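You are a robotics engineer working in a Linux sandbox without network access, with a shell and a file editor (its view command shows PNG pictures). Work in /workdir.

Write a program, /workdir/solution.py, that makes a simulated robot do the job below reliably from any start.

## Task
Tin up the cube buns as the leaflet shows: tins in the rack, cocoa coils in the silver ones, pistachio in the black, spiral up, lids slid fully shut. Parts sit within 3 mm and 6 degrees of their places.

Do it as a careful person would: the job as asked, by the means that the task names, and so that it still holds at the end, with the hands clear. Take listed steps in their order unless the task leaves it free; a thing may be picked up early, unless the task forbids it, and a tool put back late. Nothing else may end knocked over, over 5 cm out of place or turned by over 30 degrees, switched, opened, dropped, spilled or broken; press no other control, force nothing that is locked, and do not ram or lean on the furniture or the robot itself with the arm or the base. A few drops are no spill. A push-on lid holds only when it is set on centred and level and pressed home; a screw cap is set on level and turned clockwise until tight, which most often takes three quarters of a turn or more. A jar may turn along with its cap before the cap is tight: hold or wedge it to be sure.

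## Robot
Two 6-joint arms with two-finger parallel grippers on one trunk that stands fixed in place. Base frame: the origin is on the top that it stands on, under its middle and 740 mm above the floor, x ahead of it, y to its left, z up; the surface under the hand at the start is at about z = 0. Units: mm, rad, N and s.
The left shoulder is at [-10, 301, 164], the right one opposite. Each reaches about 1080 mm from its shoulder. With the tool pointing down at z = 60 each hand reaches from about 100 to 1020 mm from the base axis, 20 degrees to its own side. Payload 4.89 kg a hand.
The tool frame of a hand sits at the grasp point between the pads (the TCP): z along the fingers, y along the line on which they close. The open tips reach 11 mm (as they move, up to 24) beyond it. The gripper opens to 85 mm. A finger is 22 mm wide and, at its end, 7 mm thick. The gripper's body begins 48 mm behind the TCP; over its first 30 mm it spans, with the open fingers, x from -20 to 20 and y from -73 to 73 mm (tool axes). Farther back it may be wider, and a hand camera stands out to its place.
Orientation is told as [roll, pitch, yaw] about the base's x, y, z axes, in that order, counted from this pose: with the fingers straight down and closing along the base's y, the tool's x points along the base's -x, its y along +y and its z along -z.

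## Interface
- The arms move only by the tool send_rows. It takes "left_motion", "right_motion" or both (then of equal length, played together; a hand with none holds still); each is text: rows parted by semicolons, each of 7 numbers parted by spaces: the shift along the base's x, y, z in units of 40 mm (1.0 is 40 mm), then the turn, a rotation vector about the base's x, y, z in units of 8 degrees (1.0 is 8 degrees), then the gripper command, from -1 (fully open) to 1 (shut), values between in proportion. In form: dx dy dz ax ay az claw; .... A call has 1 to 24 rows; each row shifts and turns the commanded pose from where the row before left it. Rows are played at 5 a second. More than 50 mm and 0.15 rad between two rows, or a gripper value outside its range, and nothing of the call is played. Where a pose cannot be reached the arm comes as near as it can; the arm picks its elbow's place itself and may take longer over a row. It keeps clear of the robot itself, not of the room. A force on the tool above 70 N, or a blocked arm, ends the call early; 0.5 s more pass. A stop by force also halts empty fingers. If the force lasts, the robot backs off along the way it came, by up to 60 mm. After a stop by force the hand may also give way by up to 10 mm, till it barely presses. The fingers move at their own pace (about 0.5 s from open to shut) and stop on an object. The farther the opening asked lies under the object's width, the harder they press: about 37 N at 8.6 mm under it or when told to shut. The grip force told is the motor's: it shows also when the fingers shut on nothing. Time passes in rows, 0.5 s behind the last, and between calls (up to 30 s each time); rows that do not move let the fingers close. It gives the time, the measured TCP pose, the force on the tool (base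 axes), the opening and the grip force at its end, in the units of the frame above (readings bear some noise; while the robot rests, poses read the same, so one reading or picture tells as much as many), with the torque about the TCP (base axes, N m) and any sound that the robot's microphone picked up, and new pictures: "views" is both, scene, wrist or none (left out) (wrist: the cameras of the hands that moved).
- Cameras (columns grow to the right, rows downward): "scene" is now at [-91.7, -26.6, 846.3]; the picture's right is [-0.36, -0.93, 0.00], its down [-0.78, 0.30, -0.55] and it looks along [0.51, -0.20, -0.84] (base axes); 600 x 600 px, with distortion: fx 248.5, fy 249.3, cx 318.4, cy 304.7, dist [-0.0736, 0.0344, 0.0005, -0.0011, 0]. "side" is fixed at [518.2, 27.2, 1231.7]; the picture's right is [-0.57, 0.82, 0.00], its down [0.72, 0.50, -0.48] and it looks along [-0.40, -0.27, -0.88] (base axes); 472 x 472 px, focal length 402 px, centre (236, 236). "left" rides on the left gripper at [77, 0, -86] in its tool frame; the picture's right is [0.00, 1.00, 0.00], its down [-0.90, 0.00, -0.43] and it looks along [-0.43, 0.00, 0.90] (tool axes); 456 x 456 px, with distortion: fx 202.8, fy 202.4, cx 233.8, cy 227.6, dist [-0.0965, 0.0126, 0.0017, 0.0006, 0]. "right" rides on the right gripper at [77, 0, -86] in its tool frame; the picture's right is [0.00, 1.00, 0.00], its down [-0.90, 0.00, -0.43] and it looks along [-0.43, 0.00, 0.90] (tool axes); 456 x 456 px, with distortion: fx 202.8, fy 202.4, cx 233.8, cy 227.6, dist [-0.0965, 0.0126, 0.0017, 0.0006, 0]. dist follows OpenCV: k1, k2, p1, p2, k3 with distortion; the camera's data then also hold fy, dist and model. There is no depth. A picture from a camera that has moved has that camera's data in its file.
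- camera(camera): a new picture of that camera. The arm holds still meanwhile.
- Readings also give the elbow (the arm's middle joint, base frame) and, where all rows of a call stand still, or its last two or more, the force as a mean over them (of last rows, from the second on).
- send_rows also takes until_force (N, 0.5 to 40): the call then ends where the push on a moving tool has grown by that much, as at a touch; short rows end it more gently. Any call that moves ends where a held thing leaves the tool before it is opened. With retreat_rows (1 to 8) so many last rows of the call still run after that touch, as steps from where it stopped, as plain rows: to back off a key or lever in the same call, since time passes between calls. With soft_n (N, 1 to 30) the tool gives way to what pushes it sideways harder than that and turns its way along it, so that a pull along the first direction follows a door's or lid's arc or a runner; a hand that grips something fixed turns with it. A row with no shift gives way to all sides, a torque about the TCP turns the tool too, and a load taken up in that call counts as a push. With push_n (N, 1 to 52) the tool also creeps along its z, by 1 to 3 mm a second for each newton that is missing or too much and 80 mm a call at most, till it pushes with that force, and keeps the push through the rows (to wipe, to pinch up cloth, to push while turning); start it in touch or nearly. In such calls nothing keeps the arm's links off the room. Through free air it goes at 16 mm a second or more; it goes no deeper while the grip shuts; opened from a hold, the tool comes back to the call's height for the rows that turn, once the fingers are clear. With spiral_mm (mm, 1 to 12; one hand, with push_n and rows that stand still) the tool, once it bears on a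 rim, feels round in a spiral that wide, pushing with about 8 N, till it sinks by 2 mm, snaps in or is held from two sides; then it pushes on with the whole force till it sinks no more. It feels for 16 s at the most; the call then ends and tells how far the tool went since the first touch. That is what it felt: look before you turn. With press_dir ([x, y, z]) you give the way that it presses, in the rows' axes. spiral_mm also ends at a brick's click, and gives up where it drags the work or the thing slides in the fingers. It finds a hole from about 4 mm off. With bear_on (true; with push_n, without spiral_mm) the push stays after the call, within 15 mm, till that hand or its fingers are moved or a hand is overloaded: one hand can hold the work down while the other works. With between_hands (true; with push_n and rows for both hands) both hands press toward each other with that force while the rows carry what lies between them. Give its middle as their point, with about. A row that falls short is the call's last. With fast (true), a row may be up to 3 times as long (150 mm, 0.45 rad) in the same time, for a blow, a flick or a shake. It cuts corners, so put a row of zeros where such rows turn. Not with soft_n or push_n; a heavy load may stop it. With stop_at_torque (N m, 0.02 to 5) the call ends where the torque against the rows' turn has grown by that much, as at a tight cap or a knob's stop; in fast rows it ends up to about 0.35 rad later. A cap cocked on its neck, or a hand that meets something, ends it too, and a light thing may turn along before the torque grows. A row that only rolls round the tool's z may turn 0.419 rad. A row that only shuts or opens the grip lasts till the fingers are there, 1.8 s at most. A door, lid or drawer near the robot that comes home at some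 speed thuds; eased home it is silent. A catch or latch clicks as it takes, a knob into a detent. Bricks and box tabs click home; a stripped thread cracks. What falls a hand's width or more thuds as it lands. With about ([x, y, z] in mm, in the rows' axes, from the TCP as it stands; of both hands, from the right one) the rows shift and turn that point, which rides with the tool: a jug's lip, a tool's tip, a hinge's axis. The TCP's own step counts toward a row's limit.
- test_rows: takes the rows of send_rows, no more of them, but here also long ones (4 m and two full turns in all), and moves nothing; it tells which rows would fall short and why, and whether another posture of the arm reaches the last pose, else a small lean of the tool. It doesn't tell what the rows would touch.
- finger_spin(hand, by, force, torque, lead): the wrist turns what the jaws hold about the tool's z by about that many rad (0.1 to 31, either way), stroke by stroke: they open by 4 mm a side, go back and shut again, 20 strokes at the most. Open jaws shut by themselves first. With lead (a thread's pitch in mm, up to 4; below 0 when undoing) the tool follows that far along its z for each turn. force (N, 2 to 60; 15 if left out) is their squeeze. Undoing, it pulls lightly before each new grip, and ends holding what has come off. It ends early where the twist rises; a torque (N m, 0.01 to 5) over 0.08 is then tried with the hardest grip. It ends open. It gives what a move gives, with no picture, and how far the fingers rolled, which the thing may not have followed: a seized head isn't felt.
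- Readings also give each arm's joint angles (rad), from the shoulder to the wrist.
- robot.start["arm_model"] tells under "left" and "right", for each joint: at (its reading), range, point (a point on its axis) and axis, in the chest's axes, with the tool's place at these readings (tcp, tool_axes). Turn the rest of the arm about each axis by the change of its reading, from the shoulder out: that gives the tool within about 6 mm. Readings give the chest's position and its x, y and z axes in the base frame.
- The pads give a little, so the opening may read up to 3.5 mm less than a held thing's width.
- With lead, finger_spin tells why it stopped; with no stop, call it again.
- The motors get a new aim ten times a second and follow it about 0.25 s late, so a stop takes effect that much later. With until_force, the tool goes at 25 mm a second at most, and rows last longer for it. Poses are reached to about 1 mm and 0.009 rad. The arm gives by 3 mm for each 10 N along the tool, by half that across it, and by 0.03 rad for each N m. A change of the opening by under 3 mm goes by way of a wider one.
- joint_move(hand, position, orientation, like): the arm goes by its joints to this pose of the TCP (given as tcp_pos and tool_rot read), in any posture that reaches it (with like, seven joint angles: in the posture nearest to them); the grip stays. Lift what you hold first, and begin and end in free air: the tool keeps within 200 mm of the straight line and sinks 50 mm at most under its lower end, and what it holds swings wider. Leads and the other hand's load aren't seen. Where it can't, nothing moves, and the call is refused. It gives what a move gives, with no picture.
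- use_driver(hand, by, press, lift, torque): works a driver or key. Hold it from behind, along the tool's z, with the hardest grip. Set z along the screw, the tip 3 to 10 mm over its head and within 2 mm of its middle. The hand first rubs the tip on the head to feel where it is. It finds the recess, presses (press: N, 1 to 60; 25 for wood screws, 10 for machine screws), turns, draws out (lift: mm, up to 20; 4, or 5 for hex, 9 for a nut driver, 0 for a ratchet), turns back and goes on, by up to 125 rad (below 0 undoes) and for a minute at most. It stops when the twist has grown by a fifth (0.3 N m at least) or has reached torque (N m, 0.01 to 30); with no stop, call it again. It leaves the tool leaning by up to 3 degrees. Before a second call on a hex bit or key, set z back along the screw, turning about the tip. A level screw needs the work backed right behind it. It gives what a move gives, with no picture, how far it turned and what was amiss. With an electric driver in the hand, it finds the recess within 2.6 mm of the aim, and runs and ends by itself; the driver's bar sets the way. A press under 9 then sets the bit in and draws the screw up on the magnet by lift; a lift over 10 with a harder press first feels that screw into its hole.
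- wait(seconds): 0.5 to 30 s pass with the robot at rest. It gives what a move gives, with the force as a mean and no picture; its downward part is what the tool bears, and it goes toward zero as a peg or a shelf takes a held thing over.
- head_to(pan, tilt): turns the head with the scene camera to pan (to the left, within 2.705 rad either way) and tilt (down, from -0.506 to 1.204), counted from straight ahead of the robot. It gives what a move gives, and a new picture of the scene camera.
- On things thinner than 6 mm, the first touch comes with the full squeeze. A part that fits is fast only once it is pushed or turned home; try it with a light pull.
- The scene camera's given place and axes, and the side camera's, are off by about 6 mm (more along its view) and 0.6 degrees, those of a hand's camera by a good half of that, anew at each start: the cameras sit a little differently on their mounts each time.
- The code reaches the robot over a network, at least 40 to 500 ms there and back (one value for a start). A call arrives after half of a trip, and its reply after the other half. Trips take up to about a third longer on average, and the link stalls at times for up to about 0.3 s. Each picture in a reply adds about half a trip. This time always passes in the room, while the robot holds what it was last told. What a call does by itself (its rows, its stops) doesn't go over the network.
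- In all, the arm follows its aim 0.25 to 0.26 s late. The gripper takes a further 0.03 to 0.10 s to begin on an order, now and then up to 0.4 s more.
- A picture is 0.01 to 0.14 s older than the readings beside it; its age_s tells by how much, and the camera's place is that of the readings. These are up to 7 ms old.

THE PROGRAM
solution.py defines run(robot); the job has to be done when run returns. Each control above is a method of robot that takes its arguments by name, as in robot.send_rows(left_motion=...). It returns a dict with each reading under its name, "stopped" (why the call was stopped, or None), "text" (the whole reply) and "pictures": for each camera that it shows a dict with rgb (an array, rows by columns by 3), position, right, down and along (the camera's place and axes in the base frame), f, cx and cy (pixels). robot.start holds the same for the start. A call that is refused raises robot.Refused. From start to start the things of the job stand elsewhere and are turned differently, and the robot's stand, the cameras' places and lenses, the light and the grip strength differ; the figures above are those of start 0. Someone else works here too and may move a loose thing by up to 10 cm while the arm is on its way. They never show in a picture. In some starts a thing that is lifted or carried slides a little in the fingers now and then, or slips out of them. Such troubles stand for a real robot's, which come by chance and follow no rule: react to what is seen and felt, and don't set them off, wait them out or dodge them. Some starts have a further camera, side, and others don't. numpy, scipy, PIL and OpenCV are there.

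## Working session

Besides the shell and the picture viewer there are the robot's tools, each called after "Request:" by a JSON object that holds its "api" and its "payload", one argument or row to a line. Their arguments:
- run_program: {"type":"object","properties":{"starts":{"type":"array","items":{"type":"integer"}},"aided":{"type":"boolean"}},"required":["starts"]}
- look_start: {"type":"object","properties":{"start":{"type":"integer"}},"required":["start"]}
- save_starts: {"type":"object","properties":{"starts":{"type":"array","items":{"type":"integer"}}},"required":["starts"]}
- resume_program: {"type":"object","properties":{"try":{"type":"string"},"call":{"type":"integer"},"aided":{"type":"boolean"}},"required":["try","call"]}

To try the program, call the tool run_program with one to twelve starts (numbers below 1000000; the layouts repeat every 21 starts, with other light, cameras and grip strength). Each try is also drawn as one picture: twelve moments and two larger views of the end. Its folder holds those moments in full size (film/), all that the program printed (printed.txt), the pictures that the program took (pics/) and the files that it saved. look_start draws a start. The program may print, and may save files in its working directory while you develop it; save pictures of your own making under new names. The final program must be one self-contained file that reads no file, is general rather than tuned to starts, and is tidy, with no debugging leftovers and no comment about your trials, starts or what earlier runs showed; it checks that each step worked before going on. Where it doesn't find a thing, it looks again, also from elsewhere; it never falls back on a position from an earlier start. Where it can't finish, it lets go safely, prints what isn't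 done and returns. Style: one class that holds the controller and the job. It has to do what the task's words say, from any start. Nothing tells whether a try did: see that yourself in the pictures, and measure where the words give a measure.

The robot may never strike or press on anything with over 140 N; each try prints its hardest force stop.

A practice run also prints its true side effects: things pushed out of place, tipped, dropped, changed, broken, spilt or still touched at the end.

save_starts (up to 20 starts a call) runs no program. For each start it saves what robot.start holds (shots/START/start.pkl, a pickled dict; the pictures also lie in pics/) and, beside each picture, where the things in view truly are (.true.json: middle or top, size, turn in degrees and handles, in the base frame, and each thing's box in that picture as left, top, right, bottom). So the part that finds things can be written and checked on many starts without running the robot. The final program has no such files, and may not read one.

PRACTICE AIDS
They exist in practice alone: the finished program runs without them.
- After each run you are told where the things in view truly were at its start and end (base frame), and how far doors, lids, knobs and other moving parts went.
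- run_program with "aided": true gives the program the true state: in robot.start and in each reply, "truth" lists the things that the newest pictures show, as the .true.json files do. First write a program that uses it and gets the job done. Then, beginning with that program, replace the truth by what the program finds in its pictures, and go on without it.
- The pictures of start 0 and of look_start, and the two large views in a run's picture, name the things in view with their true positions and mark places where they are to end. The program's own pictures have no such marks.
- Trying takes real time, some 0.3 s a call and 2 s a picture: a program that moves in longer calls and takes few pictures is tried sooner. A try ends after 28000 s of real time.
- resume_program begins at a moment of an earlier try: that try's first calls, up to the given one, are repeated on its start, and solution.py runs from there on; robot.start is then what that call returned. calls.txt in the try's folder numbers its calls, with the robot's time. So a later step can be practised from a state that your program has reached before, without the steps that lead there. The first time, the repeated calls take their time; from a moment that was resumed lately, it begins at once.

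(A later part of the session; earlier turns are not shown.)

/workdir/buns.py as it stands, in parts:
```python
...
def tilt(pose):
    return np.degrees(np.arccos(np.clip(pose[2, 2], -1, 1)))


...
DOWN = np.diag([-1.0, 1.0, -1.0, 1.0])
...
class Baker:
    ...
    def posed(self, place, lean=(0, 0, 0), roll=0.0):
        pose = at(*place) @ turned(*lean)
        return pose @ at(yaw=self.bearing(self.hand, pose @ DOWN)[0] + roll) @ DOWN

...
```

```bash
cd /workdir && sed -n 318,600p buns.py
```

```text
    def travel(self, goal, height=0.0, **how):
        """Go to a pose in free air; where the arm cuts a bend short, go on from there."""
        for _ in range(3):
            why = self.follow(*self.route(goal, height), **how)
            if not why or self.read["stopped"]:
                break
        if why:
            raise RuntimeError(why)

    def reachable(self, goal, height=0.0):
        """Whether the robot says that it can get to a pose, with some play there and at the height over it."""
        top = at_height(goal, max(height, goal[2, 3]))
        path = self.route(top, height)
        path = [path[i] for i in np.unique(np.linspace(0, len(path) - 1, 15).round().astype(int))]
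        path += [at(x, y, z) @ pose for pose, z in ((top, 4), (goal, -4)) for x, y in ((8, 0), (0, 8), (-8, 0), (0, -8))]
        try:
            return "fall short" not in self.robot.test_rows(**{self.hand + "_motion": ";".join(self.rows(path, 4000, 180))})["text"]
        except self.robot.Refused:
            return False

    def swung(self, angle):
        return self.posed((*self.base[self.hand] + 380 * at(yaw=SIDE[self.hand] * angle)[:2, 0], ABOVE_ALL + 20))

    def use(self, hand):
        """Swing the other arm round to the back and this one to the front."""
        self.hand = other = HANDS[hand == "left"]
        if not self.parked[other]:
            x, y = self.aim[other][:2, 3] - self.base[other]
            angle = np.clip(np.degrees(np.arctan2(SIDE[other] * y, x)), -40, 146)
            self.travel(self.swung(angle), 110, gap=OPEN)
            self.go(*map(self.swung, np.linspace(angle, 146, int((146 - angle) / 7) + 2)[1:]))
            self.parked[other] = True
        self.hand = hand
        if self.parked[hand]:
            self.go(*map(self.swung, np.linspace(146, 0, 22)[1:]))

    # ---------------------------------------------------------------- Seeing

    def frame(self, picture):
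        frame = at(*picture["position"])
        frame[:3, :3] = Rotation.from_matrix(np.transpose([picture[axis] for axis in ("right", "down", "along")])).as_matrix()
        return frame

    def look(self):
        """A view from the working hand's camera."""
        picture = self.robot.camera(camera=self.hand)["pictures"][self.hand]
        frame, image = self.frame(picture), cv2.GaussianBlur(np.ascontiguousarray(picture["rgb"]), (0, 0), 0.6)
        view = Record(hand=self.hand, frame=frame, tool=frame @ self.rig[self.hand], image=image, fingers=finger_boxes(self.width()),
                      focal=np.array([picture["f"], picture["fy"]]), centre=np.array([picture["cx"], picture["cy"]]),
                      dist=picture["dist"], table=np.median(image[:240:4, ::4], (0, 1)) + 4,
                      clear=np.pad(np.ones(np.subtract(image.shape[:2], 10), np.uint8), 5))
        for box in view.fingers:
            cv2.fillConvexPoly(view.clear, cv2.convexHull(self.pixels(view, apply(view.tool, corners(box))).round().astype(np.int32)), 0)
        return view

    def camera(self, view):
        return view.frame @ self.mount[view.hand]

    def eye(self, view):
        return self.camera(view)[:3, 3]

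    def pixels(self, view, points):
        local = apply(inverse(self.camera(view)).astype(points.dtype), points)
        x, y = (np.clip(local[..., k] / np.maximum(local[..., 2], 1), -3, 3) for k in (0, 1))
        k1, k2, p1, p2 = map(float, view.dist[:4])
        square = np.minimum(x * x + y * y, 3)
        scale = 1 + square * (k1 + square * k2) + 2 * (p1 * y + p2 * x)
        return np.stack([x * scale + p2 * square, y * scale + p1 * square], -1) * view.focal + view.centre

    def sample(self, picture, pixels):
        flat = pixels.reshape(-1, pixels.shape[-2], 2).astype(np.float32)
        return cv2.remap(picture, flat, None, cv2.INTER_LINEAR).reshape(pixels.shape[:-1] + picture.shape[2:])

    def unhidden(self, eye, points, pose, boxes):
        """Which points can be seen from the eye past the boxes of a thing in this pose."""
        back, boxes = inverse(pose), np.reshape(boxes, (-1, 2, 3))
        start = apply(back, points)[:, None]
        ray = apply(back, eye) - start + 1e-9
        a, b = (boxes[:, 0] + 0.3 - start) / ray, (boxes[:, 1] - 0.3 - start) / ray
        return ~(np.maximum(np.minimum(a, b).max(-1), 0) < np.minimum(np.maximum(a, b).min(-1), 1)).any(1)

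    def shows(self, view, points, thing):
        """Which of a thing's points a view shows."""
        pixels = self.pixels(view, points)
        keep = ((pixels > 5) & (pixels < np.subtract(view.image.shape[1::-1], 6))).all(1)
        near = [t for t in self.things if t is not thing and t.kind in OPAQUE
                and size((t.pose - thing.pose)[:2, 3]) < (220 if "rack" in (t.kind, thing.kind) else 110)]
        if thing.kind in OPAQUE and thing.kind != "coil":
            near.append(thing)
        for pose, boxes in [(view.tool, view.fingers)] + [(t.pose, OPAQUE[t.kind]) for t in near]:
            if keep.any():
                keep[keep] = self.unhidden(self.eye(view), points[keep], pose, boxes)
        return keep

    def visible(self, thing, view):
        """The edge pieces of a thing that a view shows, in the base frame."""
        middle, half = edges(thing.kind, apply(inverse(thing.pose), self.eye(view)))
        middle, half = apply(thing.pose, middle), half @ thing.pose[:3, :3].T
        keep = self.shows(view, middle, thing) & (size(self.pixels(view, middle + half) - self.pixels(view, middle - half)) > 1.5)
        return middle[keep], half[keep]

    def contrasts(self, view, middle, half, reach, by_hue):
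        """Offsets and strengths of the picture's edges across some edge pieces, and the pixels that they move for each mm."""
        line = self.pixels(view, middle[:, None] + half[:, None] * np.linspace(-0.8, 0.8, 5)[:, None])
        across = (line[:, -1] - line[:, 0])[:, ::-1] * (1, -1)
        across /= size(across)[:, None]
        slope = np.einsum("nij,nj->ni", self.pixels(view, middle[:, None] + np.eye(3)) - line[:, 2:3], across)
        count = int(reach * size(slope).max() / 0.7) + 7
        steps = np.arange(-count, count + 1) * 0.7
        colour = self.sample(view.image, line[:, :, None] + across[:, None, None] * steps[:, None]).mean(1, dtype=np.float32)
        rise, around = np.gradient(colour, 0.7, axis=1), uniform_filter1d(colour, 7, axis=1) + 1
        if by_hue:
            rise = 1.7 * rise - around * ((rise * around).sum(2) / size(around) ** 2)[..., None]
        rise = size(rise)
        floor = 0.05 * (size(around) + 30) + 0.25 * maximum_filter1d(rise, 9, axis=1)
        left, here, right = rise[:, :-2], rise[:, 1:-1], rise[:, 2:]
        strength = ((here > left) & (here >= right)) * here ** 2 / (here ** 2 + floor[:, 1:-1] ** 2)
        offset = steps[1:-1] + 0.35 * (right - left) / np.maximum(2 * here - left - right, 1e-6)
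        best = np.argsort(-strength * np.exp(-(steps[1:-1] / steps[-1]) ** 2), axis=1)[:, :7]
        return np.take_along_axis(offset, best, 1), np.take_along_axis(strength, best, 1), slope

    def fit(self, group, views, play, reach=3.0, axes=at(), mount_play=FIXED):
        """Move a group of things as a whole till its edges lie on those in the views; returns how well they do.

        The edges may be off by the reach at first. With some play in the mounts, the cameras are calibrated too."""
        spread, total = np.array(play + mount_play * 2, float), np.zeros(18)
        for width in np.geomspace(reach, 1.0, 3):
            pivot = at(*centre(group[0]) - axes[:3, 3]) @ axes
            rows = []
            for view in views:
                middle, half = np.concatenate([self.visible(thing, view) for thing in group], axis=1)
                if len(middle) > 3:
                    offset, strength, slope = self.contrasts(view, middle, half, 2 * width, group[0].kind == "coil")
                    effect = np.zeros((len(middle), 3, 6))
                    for column, frame, sign in ((0, pivot, 1), (1 + HANDS.index(view.hand), self.camera(view), -1)):
                        local = sign * slope @ frame[:3, :3]
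                        effect[:, column] = np.c_[local, np.radians(np.cross(apply(inverse(frame), middle), local))]
                    rows.append((offset, strength, size(slope), effect.reshape(-1, 18) * spread,
                                 np.full(len(middle), self.sharpness[view.hand])))
            if not rows:
                return 0.0
            offset, strength, scale, effect, usual = map(np.concatenate, zip(*rows))
            step = np.zeros(18)
            for share in np.geomspace(0.7, 0.2, 8):
                blur = np.hypot(0.6, scale * width * share)
                match = strength * np.exp(-0.5 * ((offset - (effect @ step)[:, None]) / blur[:, None]) ** 2)
                weight = match.sum(1) / (match.sum(1) + 0.2) / (2 * blur) ** 2
                target = (match * offset).sum(1) / (match.sum(1) + 1e-9)
                step = np.linalg.solve(effect.T * weight @ effect + np.eye(18), effect.T @ (weight * target) - total)
            total += step
            move, *mounts = (at(*twist[:3]) @ turned(*twist[3:]) for twist in (step * spread).reshape(3, 6))
            for thing in group:
                thing.pose = pivot @ move @ inverse(pivot) @ thing.pose
            for hand, mount in zip(HANDS, mounts):
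                self.mount[hand] = self.mount[hand] @ mount
        return match.max(1).sum() / (usual.sum() + 3)

    def fit_best(self, part, guesses, views, play, **how):
        """Fit a part from each guess and keep the best result; the first guess is favoured a little."""
        results = []
        for part.pose in guesses:
            results.append((self.fit([part], views, play, **how) + 0.03 * (not results), part.pose))
        score, part.pose = max(results, key=lambda result: result[0])
        return score

    def spiral(self, pose, view, span=6):
        """How clearly a view shows a spiral on top of a coil in this pose, and how far off its middle is."""
        x, y = np.mgrid[-16:16.1:0.5, -16:16.1:0.5]
        wave = (np.exp(1j * (2 * np.pi * np.hypot(x, y) / SPIRAL_PITCH + np.arctan2(y, x))) * (np.hypot(x, y) < 16)).astype(np.complex64)
        x, y = np.mgrid[-16 - span:16.1 + span:0.5, -16 - span:16.1 + span:0.5]
        pixels = self.pixels(view, apply(pose, np.dstack([x, y, 0 * x + SPIRAL_HEIGHT])))
        top = np.log(self.sample(view.image, pixels).sum(2, dtype=np.float32) + 20)
        top = np.clip(top - cv2.GaussianBlur(top, (0, 0), 7), -0.3, 0.3)
        real, imaginary, power = (cv2.matchTemplate(a, b.copy(), cv2.TM_CCORR)
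                                  for a, b in ((top, wave.real), (top, wave.imag), (top * top + 0.001, abs(wave))))
        match = np.dstack([real, imaginary]) / np.sqrt(power * abs(wave).sum() / 2)[..., None]
        match = cv2.resize(match, None, fx=5, fy=5, interpolation=cv2.INTER_CUBIC) @ (1, 1j)
        peak = np.unravel_index(abs(match).argmax(), match.shape)
        eccentric = 0.45 * np.exp(1j * (np.angle(match[peak]) - 0.45))
        return abs(match[peak]), np.array(peak) / 10 - 0.2 - span - (eccentric.real, eccentric.imag)

    def spirals(self, coil, pose, views):
        """The spiral's clearness and offset in each view that faces the coil's top."""
        top = apply(pose, [(0, 0, SPIRAL_HEIGHT)])
        return [self.spiral(pose, view) for view in views
                if (self.eye(view) - top[0]) @ pose[:3, 2] > 0.25 * size(self.eye(view) - top[0]) and self.shows(view, top, coil)[0]]

    def orient(self, coil, views):
        """Turn a coil's pose so that its top is where the views show the spiral, or away from a plain end."""
        ends = [coil.pose, coil.pose @ about(MIDDLE["coil"], turned(x=180))]
        seen = [self.spirals(coil, pose, views) for pose in ends]
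        end = int(np.argmax([max([clear for clear, _ in found], default=0.45) for found in seen]))
        coil.pose = ends[end]
        offsets = [offset for clear, offset in seen[end] if clear > 0.55]
        if offsets:
            x, y = np.degrees(np.mean(offsets, 0) / (SPIRAL_HEIGHT - MIDDLE["coil"][2]))
            coil.pose = coil.pose @ about(MIDDLE["coil"], turned(-y, x))

    def locate(self, part, views, guesses=None):
        """Fit a loose part freely; one that is nearly level, or nearly on the table, is taken to be so."""
        self.fit_best(part, guesses or [part.pose], views, FREE, reach=4)
        if part.kind == "coil":
            self.orient(part, views)
        if tilt(part.pose) < (7 if part.kind == "coil" else 2.5):
            part.pose = about(centre(part), turned(*-split(part.pose)[0])) @ part.pose
            if abs(part.pose[2, 3]) < 2:
                part.pose = at_height(part.pose, 0)
                return self.fit([part], views, SLIDING, 2)
        return self.fit([part], views, SHIFTING, 2)

    def tint(self, part, views):
        """How much lighter and how much greener than the table a part's top is."""
        spread, z = (4.0, RIM + 1) if part.kind == "tin" else (2.0, 20)
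        points = apply(part.pose, [(x * spread, y * spread, z) for x, y in product(range(-5, 6), repeat=2)])
        colours = [np.log((self.sample(view.image, self.pixels(view, points)) + 4.0) / view.table)[self.shows(view, points, part)]
                   for view in views]
        red, green, blue = np.concatenate(colours + [np.zeros((1, 3))]).T
        return np.median(red + green + blue) / 3, np.median(green - red)

    def level_edges(self, views, z, low, shape):
        """Directions of the edges that the views agree on in a level plane, as doubled angles, and how well it was seen."""
        grid = np.dstack([*(np.indices(shape) * CELL + low[:, None, None]), np.full(shape, z)]).astype(np.float32)
        field, count = np.zeros(shape + (2,), np.float32), np.full(shape, 0.25, np.float32)
        for view in views:
            eye = self.eye(view)
            span = 1.45 * (eye[2] - z)
            box = tuple(slice(*np.clip((eye[k] - low[k] + (-span, span)) / CELL, 0, shape[k]).astype(int)) for k in (0, 1))
            if min(grid[box].shape[:2]) > 3:
                pixels = self.pixels(view, grid[box])
                flat = self.sample(view.image, pixels).astype(np.float32)
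                a, b = (cv2.Sobel(flat, -1, k, 1 - k, scale=0.125) for k in (0, 1))
                aa, bb, ab, light = (np.einsum("ijk,ijk->ij", *pair) for pair in ((a, a), (b, b), (a, b), (flat, flat)))
                weight = self.sample(view.clear, pixels) * np.clip(2.5 - 2.5 * size(grid[box][..., :2] - eye[:2]) / span, 0, 1)
                field[box] += np.dstack([bb - aa, -2 * ab]) * (weight / (aa + bb + (0.06 * (np.sqrt(light) + 30)) ** 2))[..., None]
                count[box] += weight
        return cv2.GaussianBlur(field / count[..., None], (0, 0), 0.7).transpose(2, 0, 1).copy(), count

    def candidates(self, kind, rests, views, low, high, count):
        """For each way to lie, the poses between two corners in which a thing's top edges fit the views best."""
        margin = 90 if kind in ("rack", "leaflet") else 25
        low, inner = np.array(low, float), (np.subtract(high, low) / CELL).astype(int)
        planes, found = {}, []
        for rest, yaws in rests:
            eye = apply(inverse(rest), (0.1, 0.1, 900))
            middle, half = edges(kind, eye)
            keep = self.unhidden(eye, middle, at(), OPAQUE.get(kind, []) * (kind != "coil"))
            middle, half = apply(rest, middle), half @ rest[:3, :3].T
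            keep &= (abs(half[:, 2]) < 0.5 * size(half)) & (middle[:, 2] < 150)
            middle, half, levels = middle[keep], half[keep], (middle[keep, 2] / 4).round() * 4
            for z in set(levels) - set(planes):
                planes[z] = self.level_edges(views, z, low - margin * CELL, tuple(inner + 2 * margin))[0]
            best, turn = np.full(inner, -1, np.float32), np.zeros(inner)
            for yaw in yaws:
                score = np.zeros(inner, np.float32)
                cells = (apply(at(yaw=yaw), middle)[:, :2] / CELL).round().astype(int) + margin
                for (i, j), z, angle in zip(cells, levels, 2 * (np.arctan2(half[:, 1], half[:, 0]) + np.radians(yaw))):
                    for plane, share in zip(planes[z], (np.cos(angle), np.sin(angle))):
                        cv2.scaleAdd(plane[i:i + inner[0], j:j + inner[1]], share / len(middle), score, score)
                turn[score > best] = yaw
                best = np.maximum(best, score)
            peaks = sorted(map(tuple, np.argwhere((best == maximum_filter(best, 15)) & (best > 0.1))), key=lambda peak: -best[peak])
            poses = (at(*low + np.multiply(peak, CELL), yaw=turn[peak]) @ rest for peak in peaks[:40])
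            found += [pose for pose in poses if kind not in KINDS or self.vacant(kind, pose)][:count]
        return found

    # ---------------------------------------------------------------- Knowing where things are

    def parts(self, kind):
        return [thing for thing in self.things if thing.kind == kind]

    def filling(self, kind, slot):
        return next((part for part in self.parts(kind) if part.slot == slot), None)

    def forget(self, part):
        self.things = [thing for thing in self.things if thing is not part]

    def room(self, points, skip=()):
        """Distances from the points to the nearest thing but those skipped; negative inside one."""
        boxes = [(t.pose, *box) for t in self.things if not any(t is s for s in skip) for box in BULK[t.kind]]
        poses, low, high = map(np.array, zip(*boxes))
        local = (np.asarray(points) - poses[:, None, :3, 3]) @ poses[:, :3, :3]
        out = np.maximum(low[:, None] - local, local - high[:, None])
        return (size(np.maximum(out, 0)) + np.minimum(out.max(2), 0)).min(0)
```

```bash
cd /workdir && sed -n 600,890p buns.py
```

```text
        return (size(np.maximum(out, 0)) + np.minimum(out.max(2), 0)).min(0)

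    def vacant(self, kind, pose):
        """Whether a part could lie like this without being inside something known."""
        return self.room(apply(pose, 0.7 * corners(*BULK[kind]) + 0.3 * np.array(MIDDLE[kind]))).min() > 0 \
            and self.room([apply(pose, MIDDLE[kind])])[0] > 0

    def nearest(self, views, point, count=6):
        return sorted(views, key=lambda view: size((self.eye(view) - point)[:2]))[:count]

    def look_from(self, poses, height=0.0, count=None):
        """Views from those of the poses that the working hand can get to."""
        views = []
        for pose in poses:
            if len(views) != count and np.isfinite(self.strain(self.hand, pose, OPEN, (), 12)) and self.reachable(pose, height):
                self.travel(pose, height, gap=OPEN)
                views.append(self.look())
        return views

    def look_round(self, point, height, offsets, count):
        """Views with a point at these offsets from the hand, which is turned as little as need be."""
        roll = self.roll(self.hand, self.aim[self.hand])
        turns = [self.aim[self.hand]] + [self.posed((*point[:2], height), roll=r) for r in (roll, *sorted((0, 60, -60, 130, -130), key=lambda r: abs(r - roll)))]
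        poses = []
        for turn, (x, y) in product(turns[tilt(turns[0] @ DOWN) > 20:], offsets):
            ahead = at(*point[:2], height, split(turn @ DOWN)[1]) @ at(x, y)
            poses.append(at(*ahead[:3, 3] - turn[:3, 3]) @ turn)
        return self.look_from(poses, min(height, 140), count)

    def survey(self, hand, shift=0.0):
        self.use(hand)
        return self.look_from([at(x - shift, SIDE[hand] * (y - shift), ABOVE_ALL, SIDE[hand] * yaw) @ DOWN for x, y, yaw in SURVEY], ABOVE_ALL)

    def find_leaflets(self, views):
        """Leaflets stand at the back, at this station and the next ones; low moves keep in front of them."""
        found = [Record(kind="leaflet", pose=pose, slot=None)
                 for pose in self.candidates("leaflet", RESTS["leaflet"], views, (380, -1100), (640, 1100), 20)]
        scores = [self.fit([leaflet], self.nearest(views, centre(leaflet), 8), SLIDING, 16) for leaflet in found]
        for score, leaflet in sorted(zip(scores, found), key=lambda pair: -pair[0]):
            if score > GOOD and all(size(centre(leaflet) - centre(other)) > 400 for other in self.parts("leaflet")):
                self.things.append(leaflet)
        if self.parts("leaflet"):
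            self.safe_x = min(440, *(apply(t.pose, (x, 0, 0))[0] - 30 for t in self.parts("leaflet") for x in (-210, 210)))

    def assembly(self):
        return [self.rack] + [thing for thing in self.things if thing.slot is not None]

    def move_rack(self, pose):
        move = pose @ inverse(self.rack.pose)
        for thing in self.assembly():
            thing.pose = move @ thing.pose

    def find_rack(self, views):
        """Search the views for the rack and what is in it; returns whether it was found."""
        results = []
        for pose in self.candidates("rack", RESTS["rack"], views, (40, -560), (450, 560), 4):
            if not self.rack:
                self.rack = Record(kind="rack", pose=pose, slot=None)
                self.things.append(self.rack)
            self.move_rack(pose)
            results.append((self.fit(self.assembly(), self.nearest(views, centre(self.rack)), SLIDING, 6), self.rack.pose))
        score, pose = max(results, key=lambda result: result[0], default=(0, None))
        if results:
            self.move_rack(pose)
        return score > 0.5

    def follow_rack(self, views, within=0.0):
        """Update the rack's place if it has shifted by more than so much; returns whether it is still about there."""
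        if sum(len(self.visible(thing, view)[0]) for thing in self.assembly() for view in views) < 40:
            return True
        before = self.rack.pose
        score = self.fit(self.assembly(), views, (3, 3, 0, 0, 0, 1), 4)
        if score < GOOD or max(size(((self.rack.pose - before) @ slot)[:3, 3]) for slot in SLOTS) < within:
            self.move_rack(before)
        return score >= GOOD

    def find_spots(self, views):
        """Bare places on the table where a part can be put down."""
        low = np.array([60.0, -520.0])
        field, seen = self.level_edges(views, 0, low, (160, 416))
        clutter = cv2.dilate(cv2.blur(np.hypot(*field), (5, 5)) + (seen < 1), cv2.getStructuringElement(cv2.MORPH_ELLIPSE, (45, 45)))
        for cell in sorted(product(range(24, 140, 6), range(24, 396, 6)), key=lambda cell: clutter[cell]):
            spot = low + np.multiply(cell, CELL)
            if clutter[cell] < 0.25 and all(size(spot - other) > 70 for other in self.spots):
                self.spots.append(spot)

    def discover(self, kind, views, low, high, rests, guesses=()):
        """Add the missing parts of a kind that the views show between two corners or near some guessed poses."""
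        found = []
        for pose in self.candidates(kind, rests, views, low, high, 9 - len(self.parts(kind))) + list(guesses):
            part = Record(kind=kind, pose=pose, slot=None, sort=None)
            near = self.nearest(views, centre(part))
            part.score = self.locate(part, near)
            part.light, green = self.tint(part, near)
            if kind == "coil":
                part.sort = int(green > 0)
                part.score *= 0.12 < green or -0.6 < green < -0.25
            found.append(part)
        new, missing = [], [sort for sort in (0, 1) for _ in range(2 - sum(part.sort == sort for part in self.parts(kind)))]
        for part in sorted(found, key=lambda part: -part.score):
            others = self.parts(kind)
            if part.score > GOOD and len(others) < 4 and all(size(centre(part) - centre(other)) > 25 for other in others) \
                    and (part.sort is None or sum(other.sort == part.sort for other in others) < 2):
                self.things.append(part)
                new.append(part)
        if kind == "tin":
            for sort, tin in zip(missing, sorted(new, key=lambda tin: -tin.light)):
                tin.sort = sort if len(new) == len(missing) else int(tin.light < -1.1)

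    def rests(self, kind, *heights):
        return [(at(z=z) @ grounded(kind, about(MIDDLE[kind], turn)), yaws) for z in heights for turn, yaws in RESTS[kind]]

    def rack_guesses(self, kind, point):
        """Poses in which a part that fell near a point may lie in or on the rack."""
        guesses = []
        for slot in range(4):
            tin = self.filling("tin", slot)
            seat = tin.pose if tin else self.rack.pose @ SLOTS[slot]
            if size(seat[:2, 3] - point[:2]) < 110 and not self.filling(kind, slot):
                if kind == "tin":
                    guesses += [seat, seat @ at(z=25)]
                elif kind == "coil":
                    guesses += [seat @ at(z=FLOOR)] + [seat @ at(x, 0, FLOOR, yaw) @ at(y=y) @ self.rests("coil", 0)[1][0] @ at()
                                                       for yaw, x, y in product(range(0, 180, 30), (0,), (-7, 0, 7))]
                else:
                    guesses += [seat @ at(0, y, LID_FOOT + z) for y, z in product(range(-48, 10, 6), (0, 5))]
        return guesses

    def seek(self, kind, point):
        """Look for a part that isn't where it was: nearby first, then all over the table."""
        self.read = self.robot.wait(seconds=1)
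        views = self.look_round(point, 180, ((0, 0), (120, 0), (50, 100), (50, -100)), 4)
        if views:
            self.follow_rack(views, 1)
            self.discover(kind, views, point[:2] - 220, point[:2] + 220, self.rests(kind, 2), self.rack_guesses(kind, point))
        if views and len(self.parts(kind)) < 4:
            self.discover(kind, views, point[:2] - 150, point[:2] + 150, self.rests(kind, 12, 28, 42, 58))
        for hand in (self.hand, HANDS[self.hand == "left"]):
            if len(self.parts(kind)) < 4:
                self.discover(kind, self.survey(hand, 50), (-60, -850), (680, 850), self.rests(kind, 2))

    def explore(self):
        """Find the rack, calibrate the cameras on it, and find everything else."""
        far, close = [], []
        for hand in HANDS:
            far += self.survey(hand)
            self.find_leaflets(far)
            if not close and not self.find_rack(far):
                far += self.survey(hand, 50)
                if not self.find_rack(far):
                    raise RuntimeError("the rack was not found")
            views = self.look_from([self.rack.pose @ at(x, y, 140, yaw) @ DOWN for x, y, yaw in RACK_VIEWS], 140)
            close += views
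            for reach in (7, 2):
                self.fit([self.rack], far + close, SLIDING, reach, mount_play=MOUNT_PLAY)
            self.sharpness[hand] *= np.clip(self.fit([self.rack], [v for v in far + close if v.hand == hand], FIXED, 1), 0.6, 1.3)
        for kind in KINDS:
            self.discover(kind, far, (-60, -850), (680, 850), self.rests(kind, 2 * (kind == "coil"))[:1])
        self.find_spots(far)

    # ---------------------------------------------------------------- Planning

    def grips(self, part):
        """Ways to hold an upright part: the tool's pose on it, the openings round it and a cost."""
        if part.kind == "tin":
            holds = [(0, 32, (0, 180), 70, 56, 0), (0, 34, (90, 270), 76, 64, 70), (-27, 36, (0, 180), 16, 2, 60), (27, 36, (0, 180), 16, 2, 60)]
        elif part.kind == "coil":
            holds = [(0, 17, range(0, 360, 30), 58, 42, 0)]
        else:
            holds = [(-30, 9.5, (0, 180), 18, 3, 0), (0, 1.5, (90, 270), 80, 70, 50)]
        grips = []
        for (y, tips, yaws, wide, width, cost), lean in product(holds, (0, -15, 15, -30, 30, -45, 45)):
            sine, cosine, tip = np.sin(np.radians(lean)), np.cos(np.radians(lean)), tip_reach(width)
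            extra = abs(lean) * (part.kind == "coil")
            z = tips - extra / 6 + tip * cosine + 11 * abs(sine)
            grips += [Record(pose=at(0, y, z, yaw) @ at(x=0.6 * tip * sine) @ DOWN @ turned(y=lean), wide=wide, width=width, play=2.5,
                             cost=cost + abs(lean) + extra) for yaw in yaws if width > 2 or abs(lean) < 40]
        return grips

    def strain(self, hand, pose, gap, skip, least=0.0):
        """Cost of a tool pose by reach, wrist roll and room; infinite where it won't do."""
        (bearing, radius), roll = self.bearing(hand, pose), abs(self.roll(hand, pose))
        if not 150 < radius < 905 or roll > 168:
            return np.inf
        across = at(yaw=bearing)[:3, 1]
        link = np.cross(pose[:3, 2], across)
        wrist = apply(pose, (0, 0, -WRIST))
        joint = wrist - WRIST_LINK * link / size(link)
        points = np.r_[apply(pose, hand_points(gap)), [wrist, joint, joint + SIDE[hand] * WRIST_OFFSET * across]]
        bulge = np.r_[np.zeros(len(points) - 3), [WRIST_RADIUS] * 3]
        room = (self.room(points, skip) - bulge).min()
        if room < least or (points[:, 2] - 1.6 * bulge).min() < 1:
            return np.inf
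        failures = sum(h == hand and size((old - pose)[:2, 3]) < 20 and abs(old - pose)[:3, :3].max() < 0.2 for h, old in self.spoiled)
        return (max(0, 290 - radius) / 3 + max(0, radius - 840) / 3 + max(0, roll - 110) / 4 + roll / 40
                + 4 * max(0, 8 - room) + 0.6 * max(0, 30 - room) + 40 * failures)

    def seat(self, kind, slot):
        """Pose in which a part arrives at a slot."""
        if kind == "tin":
            return self.rack.pose @ SLOTS[slot]
        return self.filling("tin", slot).pose @ (at(z=RIM - 15) if kind == "coil" else at(0, LID_START, LID_FOOT))

    def plans(self, part, grips, goals, known):
        """Ways for either hand to carry a part to one of the goals: (pose, slot, turn in the slot, cost)."""
        plans = []
        for hand, grip in product(HANDS, grips):
            pick = part.pose @ grip.pose
            cost = grip.cost + self.strain(hand, pick, grip.wide, [part]) + 25 * (hand != self.hand)
            for goal, slot, spin, extra in goals if np.isfinite(cost) else ():
                place = goal @ at(yaw=spin) @ grip.pose
                key = hand, (place.round(1) + 0.0).tobytes()
                if key not in known:
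                    skip = [part] + [thing for thing in self.things if slot is not None and thing.slot == slot]
                    known[key] = self.strain(hand, place, grip.width + 8, skip)
                if np.isfinite(known[key]):
                    plans.append(Record(part=part, hand=hand, grip=grip, pick=pick, place=place, goal=goal, slot=slot, spin=spin,
                                        cost=cost + known[key] + extra, held=inverse(grip.pose)))
        return plans

    def direct_plans(self, part, known):
        spins = {"tin": (0, 180), "coil": range(0, 360, 30), "lid": (0,)}[part.kind]
        return self.plans(part, self.grips(part), [(self.seat(part.kind, slot), slot, spin, 0) for slot in self.open_slots(part.kind)
                                                   if part.sort in (None, slot % 2) for spin in spins], known)

    def table_goals(self, part, pose, count):
        """A part tilted as in the pose, set down with any turn on the free spots nearest to the rack or the part."""
        spots = [spot for spot in self.spots if self.room([(*spot, 20)], [part])[0] > 55]
        spots.sort(key=lambda spot: size(spot - centre(part)[:2]) + size(spot - centre(self.rack)[:2]))
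        pose = grounded(part.kind, at(*-apply(pose, MIDDLE[part.kind])) @ pose)
        return [at(*spot, yaw=yaw) @ pose for spot in spots[:count] for yaw in range(0, 360, 30)]

    def relay_plans(self, part, known):
        """Ways to put a part down where it is easier to take to a slot."""
        goals, before = [], part.pose
        for part.pose in self.table_goals(part, at(), 8):
            goals.append((part.pose, None, 0, 100 + min([plan.cost for plan in self.direct_plans(part, known)], default=np.inf)))
        part.pose = before
        return self.plans(part, self.grips(part), [goal for goal in goals if np.isfinite(goal[3])], known)

    def righting_plans(self, part):
        """Ways to turn a tumbled part towards upright, about the level line on which the fingers close."""
        if part.kind == "coil":
            first = np.degrees(np.arctan2(*part.pose[1::-1, 2])) + 90
            pinches = [(at(yaw=first + yaw)[:3, 0], 42, 0) for yaw in range(0, 180, 30 if tilt(part.pose) > 150 else 180)]
        else:
            pinches = zip(part.pose[:3, :2].T, *(((60, 56), (30, 0)) if part.kind == "tin" else ((70, 63), (0, 120))))
        angle = tilt(part.pose) - 15 if tilt(part.pose) < 120 else 105 if part.kind == "lid" else 90
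        plans = []
        for (line, width, cost), sign in product(pinches, (1, -1)):
            after = turned(*sign * angle * line) @ part.pose
            if abs(line[2]) < 0.35 and tilt(after) < tilt(part.pose) - 0.6 * angle:
                grips = []
                for share, side in product((0.3, 0.4, 0.5, 0.6, 0.7), (1, -1)):
                    pose = at(*centre(part)) @ turned(*-sign * share * angle * line)
                    ahead = np.cross(side * line, -UP) / size(line[:2])
                    pose[:3, :3] = pose[:3, :3] @ np.transpose([ahead, side * line, np.cross(ahead, side * line)])
                    grips.append(Record(pose=inverse(part.pose) @ pose @ at(z=7 - tip_reach(width)), wide=min(OPEN, width + 18), width=width,
                                        play=6, cost=cost + abs(share - 0.5) * angle + tilt(after)))
                plans += self.plans(part, grips, [(goal, None, 0, 0) for goal in self.table_goals(part, after, 6)], {})
        return plans

    def high(self, plan):
        """Height of the tool at which the part in it clears the rack and all in it."""
        lift = 92 if plan.part.kind == "lid" else 72
        return lift + max(plan.grip.pose[2, 3], size(plan.grip.pose[:3, 3] - MIDDLE[plan.part.kind]) + 35 * (tilt(plan.part.pose) > 30))

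    def first_reachable(self, plans):
        """The cheapest plan that the robot says it can reach; plans of like cost are tried hand by hand."""
        known, hand = {}, self.hand
        for plan in sorted(plans, key=lambda plan: (plan.cost // 60, plan.hand != hand, plan.cost)):
            keys = [(plan.hand, (pose.round(1) + 0.0).tobytes()) for pose in (plan.pick, plan.place)]
            if len(known) < 150 and all(known.get(key, True) for key in keys):
                self.use(plan.hand)
                for key, pose in zip(keys, (plan.pick, plan.place)):
                    if key not in known:
                        known[key] = self.reachable(pose, self.high(plan))
                    if not known[key]:
                        self.spoiled.append((plan.hand, pose))
                        break
                else:
                    return plan
        return None

    def open_slots(self, kind):
        """Slots that wait for a part of this kind."""
        earlier = KINDS[:KINDS.index(kind)]
        return [slot for slot in range(4) if not self.filling(kind, slot) and all(self.filling(other, slot) for other in earlier)]

    def choose(self, kind):
        """The easiest next step with a part of this kind; one that lies on the rack comes first."""
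```

```bash
cd /workdir && cat > solution.py <<'E'
import sys; sys.path.insert(0,'/workdir')
from dev import run
E
```

```text
(no output)
```

Request:
{"api": "run_program", "payload": {
  "starts": [0,12],
  "aided": true
}}

```text
start 0: the program crashed; ended at 145 s after 113 calls; force stops 0; side effects: none; picture: runs/016_start0/film.png
truly, at the start (base frame, mm): tin rack middle [260.0, -34.0, 15.0], turned -89.0 degrees; cube tin middle [255.0, 247.0, 28.0], turned 37.0 degrees; cocoa dough coil middle [292.0, -258.0, 14.0], turned -11.0 degrees; sliding lid middle [115.0, -301.0, 13.0], turned -171.0 degrees; cube tin middle [139.0, 164.0, 28.0], turned 101.0 degrees; pistachio dough coil middle [440.0, -49.0, 14.0], turned -109.0 degrees; sliding lid middle [198.0, -641.0, 13.0], turned -59.0 degrees; cube tin middle [489.0, 193.0, 28.0], turned -101.0 degrees; cocoa dough coil middle [360.0, 122.0, 14.0], turned -55.0 degrees; sliding lid middle [342.0, -553.0, 13.0], turned -138.0 degrees; cube tin middle [94.0, -135.0, 28.0], turned 167.0 degrees; pistachio dough coil middle [467.0, 75.0, 14.0], turned -133.0 degrees; sliding lid middle [248.0, -395.0, 13.0], turned 153.0 degrees; leaflet middle [626.0, -123.0, 133.0], turned -88.0 degrees; brownie pack middle [146.0, -885.0, 9.0], turned -4.0 degrees; pastry board middle [376.0, -150.0, 4.0], turned -90.0 degrees
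truly, at the end (base frame, mm): tin rack middle [260.0, -34.0, 15.0], turned -89.0 degrees; cube tin middle [267.0, 99.0, 31.0], turned 91.0 degrees; cocoa dough coil middle [292.0, -258.0, 14.0], turned -11.0 degrees; sliding lid middle [115.0, -301.0, 13.0], turned -171.0 degrees; cube tin middle [139.0, 164.0, 28.0], turned 101.0 degrees; pistachio dough coil middle [440.0, -49.0, 14.0], turned -109.0 degrees; sliding lid middle [198.0, -641.0, 13.0], turned -59.0 degrees; cube tin middle [489.0, 193.0, 28.0], turned -101.0 degrees; cocoa dough coil middle [360.0, 122.0, 14.0], turned -55.0 degrees; sliding lid middle [342.0, -553.0, 13.0], turned -138.0 degrees; cube tin middle [94.0, -135.0, 28.0], turned 167.0 degrees; pistachio dough coil middle [467.0, 75.0, 14.0], turned -133.0 degrees; sliding lid middle [248.0, -395.0, 13.0], turned 153.0 degrees; docker handle middle [264.0, 376.0, 12.0], turned -87.0 degrees; pastry board middle [376.0, -150.0, 4.0], turned -90.0 degrees; drying board middle [406.0, 365.0, 10.0], turned -90.0 degrees
Traceback (most recent call last):
  File "/workdir/dev.py", line 75, in run
    def run(robot): Dev(robot).work()
                    ~~~~~~~~~~~~~~~^^
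  File "/workdir/dev.py", line 72, in work
    try: super().work()
         ~~~~~~~~~~~~^^
  File "/workdir/buns.py", line 1156, in work
    self.fill(kind)
    ~~~~~~~~~^^^^^^
  File "/workdir/buns.py", line 1137, in fill
    if self.carry_out(plan):
       ~~~~~~~~~~~~~~^^^^^^
  File "/workdir/buns.py", line 1099, in carry_out
    if not self.verify(part, plan.slot):
           ~~~~~~~~~~~^^^^^^^^^^^^^^^^^
  File "/workdir/dev.py", line 66, in verify
    r=super().verify(part,slot); ref=s.rack.pose@SLOTS[slot] if part.kind=='tin' else s.filling('tin',slot).pose
  File "/workdir/buns.py", line 1040, in verify
    views = self.look_round(seat[:3, 3], 140, offsets, 2)
  File "/workdir/buns.py", line 624, in look_round
    for turn, (x, y) in product(turns[tilt(turns[0] @ DOWN) > 20:], offsets):
                                ~~~~~^^^^^^^^^^^^^^^^^^^^^^^^^^^^^
TypeError: slice indices must be integers or None or have an __index__ method

start 12: the program crashed; ended at 157 s after 116 calls; force stops 0; side effects: none; picture: runs/016_start12/film.png
truly, at the start (base frame, mm): tin rack middle [248.0, -138.0, 15.0], turned -90.0 degrees; cube tin middle [242.0, 118.0, 28.0], turned 14.0 degrees; cocoa dough coil middle [375.0, -159.0, 22.0], turned 71.0 degrees; sliding lid middle [254.0, -554.0, 13.0], turned 12.0 degrees; cube tin middle [487.0, 122.0, 28.0], turned 8.0 degrees; pistachio dough coil middle [261.0, -446.0, 14.0], turned 79.0 degrees; sliding lid middle [33.0, -258.0, 13.0], turned 1.0 degrees; cube tin middle [181.0, 220.0, 28.0], turned -60.0 degrees; cocoa dough coil middle [392.0, -337.0, 22.0], turned -105.0 degrees; sliding lid middle [137.0, -257.0, 13.0], turned 8.0 degrees; cube tin middle [377.0, 122.0, 28.0], turned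 -84.0 degrees; pistachio dough coil middle [426.0, 25.0, 14.0], turned -107.0 degrees; sliding lid middle [91.0, -154.0, 13.0], turned 127.0 degrees; leaflet middle [603.0, -182.0, 133.0], turned -82.0 degrees; brownie pack middle [146.0, -885.0, 9.0], turned -4.0 degrees; pastry board middle [391.0, -231.0, 4.0], turned -83.0 degrees
truly, at the end (base frame, mm): tin rack middle [248.0, -138.0, 15.0], turned -90.0 degrees; cube tin middle [242.0, 118.0, 28.0], turned 14.0 degrees; cocoa dough coil middle [375.0, -159.0, 22.0], turned 71.0 degrees; sliding lid middle [254.0, -554.0, 13.0], turned 12.0 degrees; cube tin middle [258.0, -93.0, 31.0], turned 90.0 degrees; pistachio dough coil middle [261.0, -446.0, 14.0], turned 79.0 degrees; sliding lid middle [33.0, -258.0, 13.0], turned 1.0 degrees; cube tin middle [181.0, 220.0, 28.0], turned -60.0 degrees; cocoa dough coil middle [392.0, -337.0, 22.0], turned -105.0 degrees; sliding lid middle [137.0, -257.0, 13.0], turned 8.0 degrees; cube tin middle [377.0, 122.0, 28.0], turned -84.0 degrees; pistachio dough coil middle [426.0, 25.0, 14.0], turned -107.0 degrees; sliding lid middle [91.0, -154.0, 13.0], turned 127.0 degrees; pastry board middle [391.0, -231.0, 4.0], turned -83.0 degrees; leaflet middle [603.0, -182.0, 133.0], turned -82.0 degrees
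Traceback (most recent call last):
  File "/workdir/dev.py", line 75, in run
    def run(robot): Dev(robot).work()
                    ~~~~~~~~~~~~~~~^^
  File "/workdir/dev.py", line 72, in work
    try: super().work()
         ~~~~~~~~~~~~^^
  File "/workdir/buns.py", line 1156, in work
    self.fill(kind)
    ~~~~~~~~~^^^^^^
  File "/workdir/buns.py", line 1137, in fill
    if self.carry_out(plan):
       ~~~~~~~~~~~~~~^^^^^^
  File "/workdir/buns.py", line 1099, in carry_out
    if not self.verify(part, plan.slot):
           ~~~~~~~~~~~^^^^^^^^^^^^^^^^^
  File "/workdir/dev.py", line 66, in verify
    r=super().verify(part,slot); ref=s.rack.pose@SLOTS[slot] if part.kind=='tin' else s.filling('tin',slot).pose
  File "/workdir/buns.py", line 1040, in verify
    views = self.look_round(seat[:3, 3], 140, offsets, 2)
  File "/workdir/buns.py", line 624, in look_round
    for turn, (x, y) in product(turns[tilt(turns[0] @ DOWN) > 20:], offsets):
                                ~~~~~^^^^^^^^^^^^^^^^^^^^^^^^^^^^^
TypeError: slice indices must be integers or None or have an __index__ method
```

```bash
cd /workdir && cat runs/016_start0/log.txt runs/016_start12/log.txt
python - <<'E'
import re
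s=open('/workdir/buns.py').read()
s=s.replace('''        turns = [self.aim[self.hand]] + [self.posed((*point[:2], height), roll=r) for r in (roll, *sorted((0, 60, -60, 130, -130), key=lambda r: abs(r - roll)))]
        poses = []
        for turn, (x, y) in product(turns[tilt(turns[0] @ DOWN) > 20:], offsets):
''','''        rolls = sorted((roll, 0, 60, -60, 130, -130), key=lambda other: abs(other - roll))
        turns = [self.aim[self.hand]] if tilt(self.aim[self.hand] @ DOWN) < 20 else []
        poses = []
        for turn, (x, y) in product(turns + [self.posed((*point[:2], height), roll=roll) for roll in rolls], offsets):
''')
open('/workdir/buns.py','w').write(s)
E
```

```text
112 #28   discover tin ['(254.7,247.3,0.0 y37 t0) s0 q0.93 l-0.2 ', '(138.6,163.4,0.0 y101 t0) s1 q0.93 l-1.3 ', '(93.4,-135.6,0.0 y167 t0) s1 q0.90 l-1.8 ', '(488.2,193.3,0.0 y79 t0) s0 q0.84 l-0.7 '] cpu 3.2
112 #28   discover coil ['(360.8,121.5,0.0 y-0 t0) s0 q1.08 l-0.7 ', '(291.8,-258.3,0.0 y-0 t0) s0 q1.00 l-0.5 ', '(467.0,75.0,0.0 y0 t0) s1 q0.84 l-0.1 ', '(436.8,-50.1,1.2 y1 t8) s1 q0.70 l-0.1 '] cpu 2.6
112 #28   discover lid ['(114.4,-301.6,0.0 y-171 t0) sNone q0.91 l0.5 ', '(197.2,-642.0,0.0 y-59 t0) sNone q0.88 l0.4 ', '(246.9,-395.2,0.0 y153 t0) sNone q0.84 l0.2 ', '(340.8,-554.2,0.0 y-138 t0) sNone q0.73 l0.4 '] cpu 3.4
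112 #28 EXPLORED sharp {'left': np.float64(0.6204633437875449), 'right': np.float64(0.6212536357541986)} mount [array([ 1.9,  3.2, -4.1,  0.1,  0.3,  0.1]), array([ 4.1,  2.6, -1.3, -0.3, -0. , -0.1])] safe_x 440 spots 7 leaflets ['(530.2,-130.4,0.0 y-88 t63)', '(528.9,664.9,0.0 y-90 t63)'] rack (259.7,-34.5,0.0 y-89 t0) cpu 20
112 #28 PLAN tin (254.7,247.3,0.0 y37 t0) -> 0 right lean 0/0 w 56 cost 15 cpu 1.3
128 #30   inspect 1.01 0.98 (254.5,247.2,0.0 y37 t0) [-0.2 -0.   0. ] ERR[-0.5  0.2  0. ] tilt0
138 #31   hold q0.65 [ 0.6  0.5 -1. ] [ 0.  -0.1 -0. ] w 56.1 rack q1.09 [-0.  0.] ERR[-0.9 -0.8  0.6] tilt0
143 #31     stop ['carry_out', 'insert_tin'] stopped in row 1 (right hand): the force on the tool changed [266.6  99.1  55. ] F [-0.5  0.4 -0.3] w 56.1 []
145 #31 Traceback (most recent call last):
  File "/workdir/dev.py", line 72, in work
    try: super().work()
         ~~~~~~~~~~~~^^
  File "/workdir/buns.py", line 1156, in work
    self.fill(kind)
    ~~~~~~~~~^^^^^^
  File "/workdir/buns.py", line 1137, in fill
    if self.carry_out(plan):
       ~~~~~~~~~~~~~~^^^^^^
  File "/workdir/buns.py", line 1099, in carry_out
    if not self.verify(part, plan.slot):
           ~~~~~~~~~~~^^^^^^^^^^^^^^^^^
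  File "/workdir/dev.py", line 66, in verify
    r=super().verify(part,slot); ref=s.rack.pose@SLOTS[slot] if part.kind=='tin' else s.filling('tin',slot).pose
  File "/workdir/buns.py", line 1040, in verify
    views = self.look_round(seat[:3, 3], 140, offsets, 2)
  File "/workdir/buns.py", line 624, in look_round
    for turn, (x, y) in product(turns[tilt(turns[0] @ DOWN) > 20:], offsets):
                                ~~~~~^^^^^^^^^^^^^^^^^^^^^^^^^^^^^
TypeError: slice indices must be integers or None or have an __index__ method

145 #31 END cpu 22
119 #28   discover tin ['(487.2,122.5,0.0 y8 t0) s1 q0.94 l-2.3 ', '(377.2,122.0,0.0 y96 t0) s1 q0.88 l-1.8 ', '(181.1,220.3,0.0 y120 t0) s0 q0.87 l0.2 ', '(242.6,118.0,0.0 y14 t0) s0 q0.87 l-0.2 '] cpu 3.1
119 #28   discover coil ['(392.5,-337.2,8.3 y-0 t0) s0 q1.07 l-0.8 ', '(375.0,-158.6,8.5 y0 t0) s0 q1.01 l-0.7 ', '(426.3,25.3,0.0 y-0 t0) s1 q0.84 l-0.0 ', '(261.3,-446.2,0.0 y0 t0) s1 q0.78 l-0.1 '] cpu 2.4
119 #28   discover lid ['(253.4,-554.1,0.0 y12 t0) sNone q0.90 l0.5 ', '(136.9,-256.9,0.0 y8 t0) sNone q0.88 l0.7 ', '(32.1,-258.7,-2.0 y1 t0) sNone q0.87 l0.1 ', '(90.6,-153.6,0.0 y127 t0) sNone q0.86 l0.6 '] cpu 3.4
119 #28 EXPLORED sharp {'left': np.float64(0.6499226615074626), 'right': np.float64(0.6537413481501916)} mount [array([-0.9, -0.6, -4.4,  0.1,  0.1,  0.1]), array([ 0.9,  3.7, -2.2, -0.1, -0.2,  0.3])] safe_x 440 spots 5 leaflets ['(533.7,670.0,0.0 y-90 t63)', '(512.6,-195.6,0.0 y-82 t63)'] rack (248.6,-138.0,0.0 y-90 t0) cpu 19
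119 #28 PLAN tin (487.2,122.5,0.0 y8 t0) -> 1 right lean 0/0 w 56 cost 15 cpu 1.3
136 #30   inspect 0.84 0.78 (487.0,122.7,0.0 y8 t0) [-0.2  0.3  0. ] ERR[-0.   0.7  0. ] tilt0
146 #31   hold q0.91 [ 0.5  0.4 -0.9] [ 0.1 -0.4  0.1] w 55.8 rack q1.06 [ 0. -0.] ERR[-0.3  0.5  0.9] tilt0
155 #31     stop ['carry_out', 'insert_tin'] stopped in row 1 (right hand): the force on the tool changed [257.8 -92.2  55.6] F [-1.   0.3  1.3] w 55.8 []
157 #31 Traceback (most recent call last):
  File "/workdir/dev.py", line 72, in work
    try: super().work()
         ~~~~~~~~~~~~^^
  File "/workdir/buns.py", line 1156, in work
    self.fill(kind)
    ~~~~~~~~~^^^^^^
  File "/workdir/buns.py", line 1137, in fill
    if self.carry_out(plan):
       ~~~~~~~~~~~~~~^^^^^^
  File "/workdir/buns.py", line 1099, in carry_out
    if not self.verify(part, plan.slot):
           ~~~~~~~~~~~^^^^^^^^^^^^^^^^^
  File "/workdir/dev.py", line 66, in verify
    r=super().verify(part,slot); ref=s.rack.pose@SLOTS[slot] if part.kind=='tin' else s.filling('tin',slot).pose
  File "/workdir/buns.py", line 1040, in verify
    views = self.look_round(seat[:3, 3], 140, offsets, 2)
  File "/workdir/buns.py", line 624, in look_round
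    for turn, (x, y) in product(turns[tilt(turns[0] @ DOWN) > 20:], offsets):
                                ~~~~~^^^^^^^^^^^^^^^^^^^^^^^^^^^^^
TypeError: slice indices must be integers or None or have an __index__ method

157 #31 END cpu 21
```

Request:
{"api": "run_program", "payload": {
  "starts": [0,12],
  "aided": true
}}

```text
start 0: the program ran to its end; ended at 629 s after 570 calls; force stops 0; side effects: none; picture: runs/017_start0/film.png
truly, at the start (base frame, mm): tin rack middle [260.0, -34.0, 15.0], turned -89.0 degrees; cube tin middle [255.0, 247.0, 28.0], turned 37.0 degrees; cocoa dough coil middle [292.0, -258.0, 14.0], turned -11.0 degrees; sliding lid middle [115.0, -301.0, 13.0], turned -171.0 degrees; cube tin middle [139.0, 164.0, 28.0], turned 101.0 degrees; pistachio dough coil middle [440.0, -49.0, 14.0], turned -109.0 degrees; sliding lid middle [198.0, -641.0, 13.0], turned -59.0 degrees; cube tin middle [489.0, 193.0, 28.0], turned -101.0 degrees; cocoa dough coil middle [360.0, 122.0, 14.0], turned -55.0 degrees; sliding lid middle [342.0, -553.0, 13.0], turned -138.0 degrees; cube tin middle [94.0, -135.0, 28.0], turned 167.0 degrees; pistachio dough coil middle [467.0, 75.0, 14.0], turned -133.0 degrees; sliding lid middle [248.0, -395.0, 13.0], turned 153.0 degrees; leaflet middle [626.0, -123.0, 133.0], turned -88.0 degrees; brownie pack middle [146.0, -885.0, 9.0], turned -4.0 degrees; pastry board middle [376.0, -150.0, 4.0], turned -90.0 degrees
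truly, at the end (base frame, mm): tin rack middle [260.0, -35.0, 15.0], turned -89.0 degrees; cube tin middle [267.0, 98.0, 31.0], turned 91.0 degrees; cocoa dough coil middle [267.0, 98.0, 21.0], turned 20.0 degrees; sliding lid middle [270.0, 9.0, 67.0], turned -89.0 degrees; cube tin middle [273.0, -167.0, 31.0], turned 91.0 degrees; pistachio dough coil middle [267.0, 10.0, 21.0], turned -140.0 degrees; sliding lid middle [274.0, -166.0, 67.0], turned -89.0 degrees; cube tin middle [271.0, -78.0, 31.0], turned -89.0 degrees; cocoa dough coil middle [270.0, -77.0, 21.0], turned -120.0 degrees; sliding lid middle [272.0, -78.0, 67.0], turned -89.0 degrees; cube tin middle [269.0, 9.0, 31.0], turned -89.0 degrees; sliding lid middle [268.0, 98.0, 67.0], turned -89.0 degrees; pastry board middle [376.0, -150.0, 4.0], turned -90.0 degrees; leaflet middle [626.0, -123.0, 133.0], turned -88.0 degrees
tin: stopped in row 3 (right hand): the held thing left the tool; the commanded pose is now the measured one
lid: stopped in row 1 (left hand): the held thing left the tool; the commanded pose is now the measured one
All four buns are tinned up.

start 12: the program ran to its end; ended at 602 s after 527 calls; force stops 0; side effects: none; picture: runs/017_start12/film.png
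truly, at the start (base frame, mm): tin rack middle [248.0, -138.0, 15.0], turned -90.0 degrees; cube tin middle [242.0, 118.0, 28.0], turned 14.0 degrees; cocoa dough coil middle [375.0, -159.0, 22.0], turned 71.0 degrees; sliding lid middle [254.0, -554.0, 13.0], turned 12.0 degrees; cube tin middle [487.0, 122.0, 28.0], turned 8.0 degrees; pistachio dough coil middle [261.0, -446.0, 14.0], turned 79.0 degrees; sliding lid middle [33.0, -258.0, 13.0], turned 1.0 degrees; cube tin middle [181.0, 220.0, 28.0], turned -60.0 degrees; cocoa dough coil middle [392.0, -337.0, 22.0], turned -105.0 degrees; sliding lid middle [137.0, -257.0, 13.0], turned 8.0 degrees; cube tin middle [377.0, 122.0, 28.0], turned -84.0 degrees; pistachio dough coil middle [426.0, 25.0, 14.0], turned -107.0 degrees; sliding lid middle [91.0, -154.0, 13.0], turned 127.0 degrees; leaflet middle [603.0, -182.0, 133.0], turned -82.0 degrees; brownie pack middle [146.0, -885.0, 9.0], turned -4.0 degrees; pastry board middle [391.0, -231.0, 4.0], turned -83.0 degrees
truly, at the end (base frame, mm): tin rack middle [251.0, -137.0, 15.0], turned -90.0 degrees; cube tin middle [262.0, -5.0, 31.0], turned 90.0 degrees; cocoa dough coil middle [262.0, -180.0, 21.0], turned 105.0 degrees; sliding lid middle [263.0, -5.0, 67.0], turned -90.0 degrees; cube tin middle [262.0, -92.0, 31.0], turned 90.0 degrees; sliding lid middle [262.0, -180.0, 67.0], turned -90.0 degrees; cube tin middle [261.0, -180.0, 31.0], turned -90.0 degrees; sliding lid middle [261.0, -268.0, 67.0], turned -90.0 degrees; cube tin middle [260.0, -268.0, 31.0], turned -90.0 degrees; pistachio dough coil middle [261.0, -94.0, 21.0], turned -72.0 degrees; sliding lid middle [263.0, -92.0, 67.0], turned -90.0 degrees; pastry board middle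 [391.0, -231.0, 4.0], turned -83.0 degrees; leaflet middle [603.0, -182.0, 133.0], turned -82.0 degrees
All four buns are tinned up.
```

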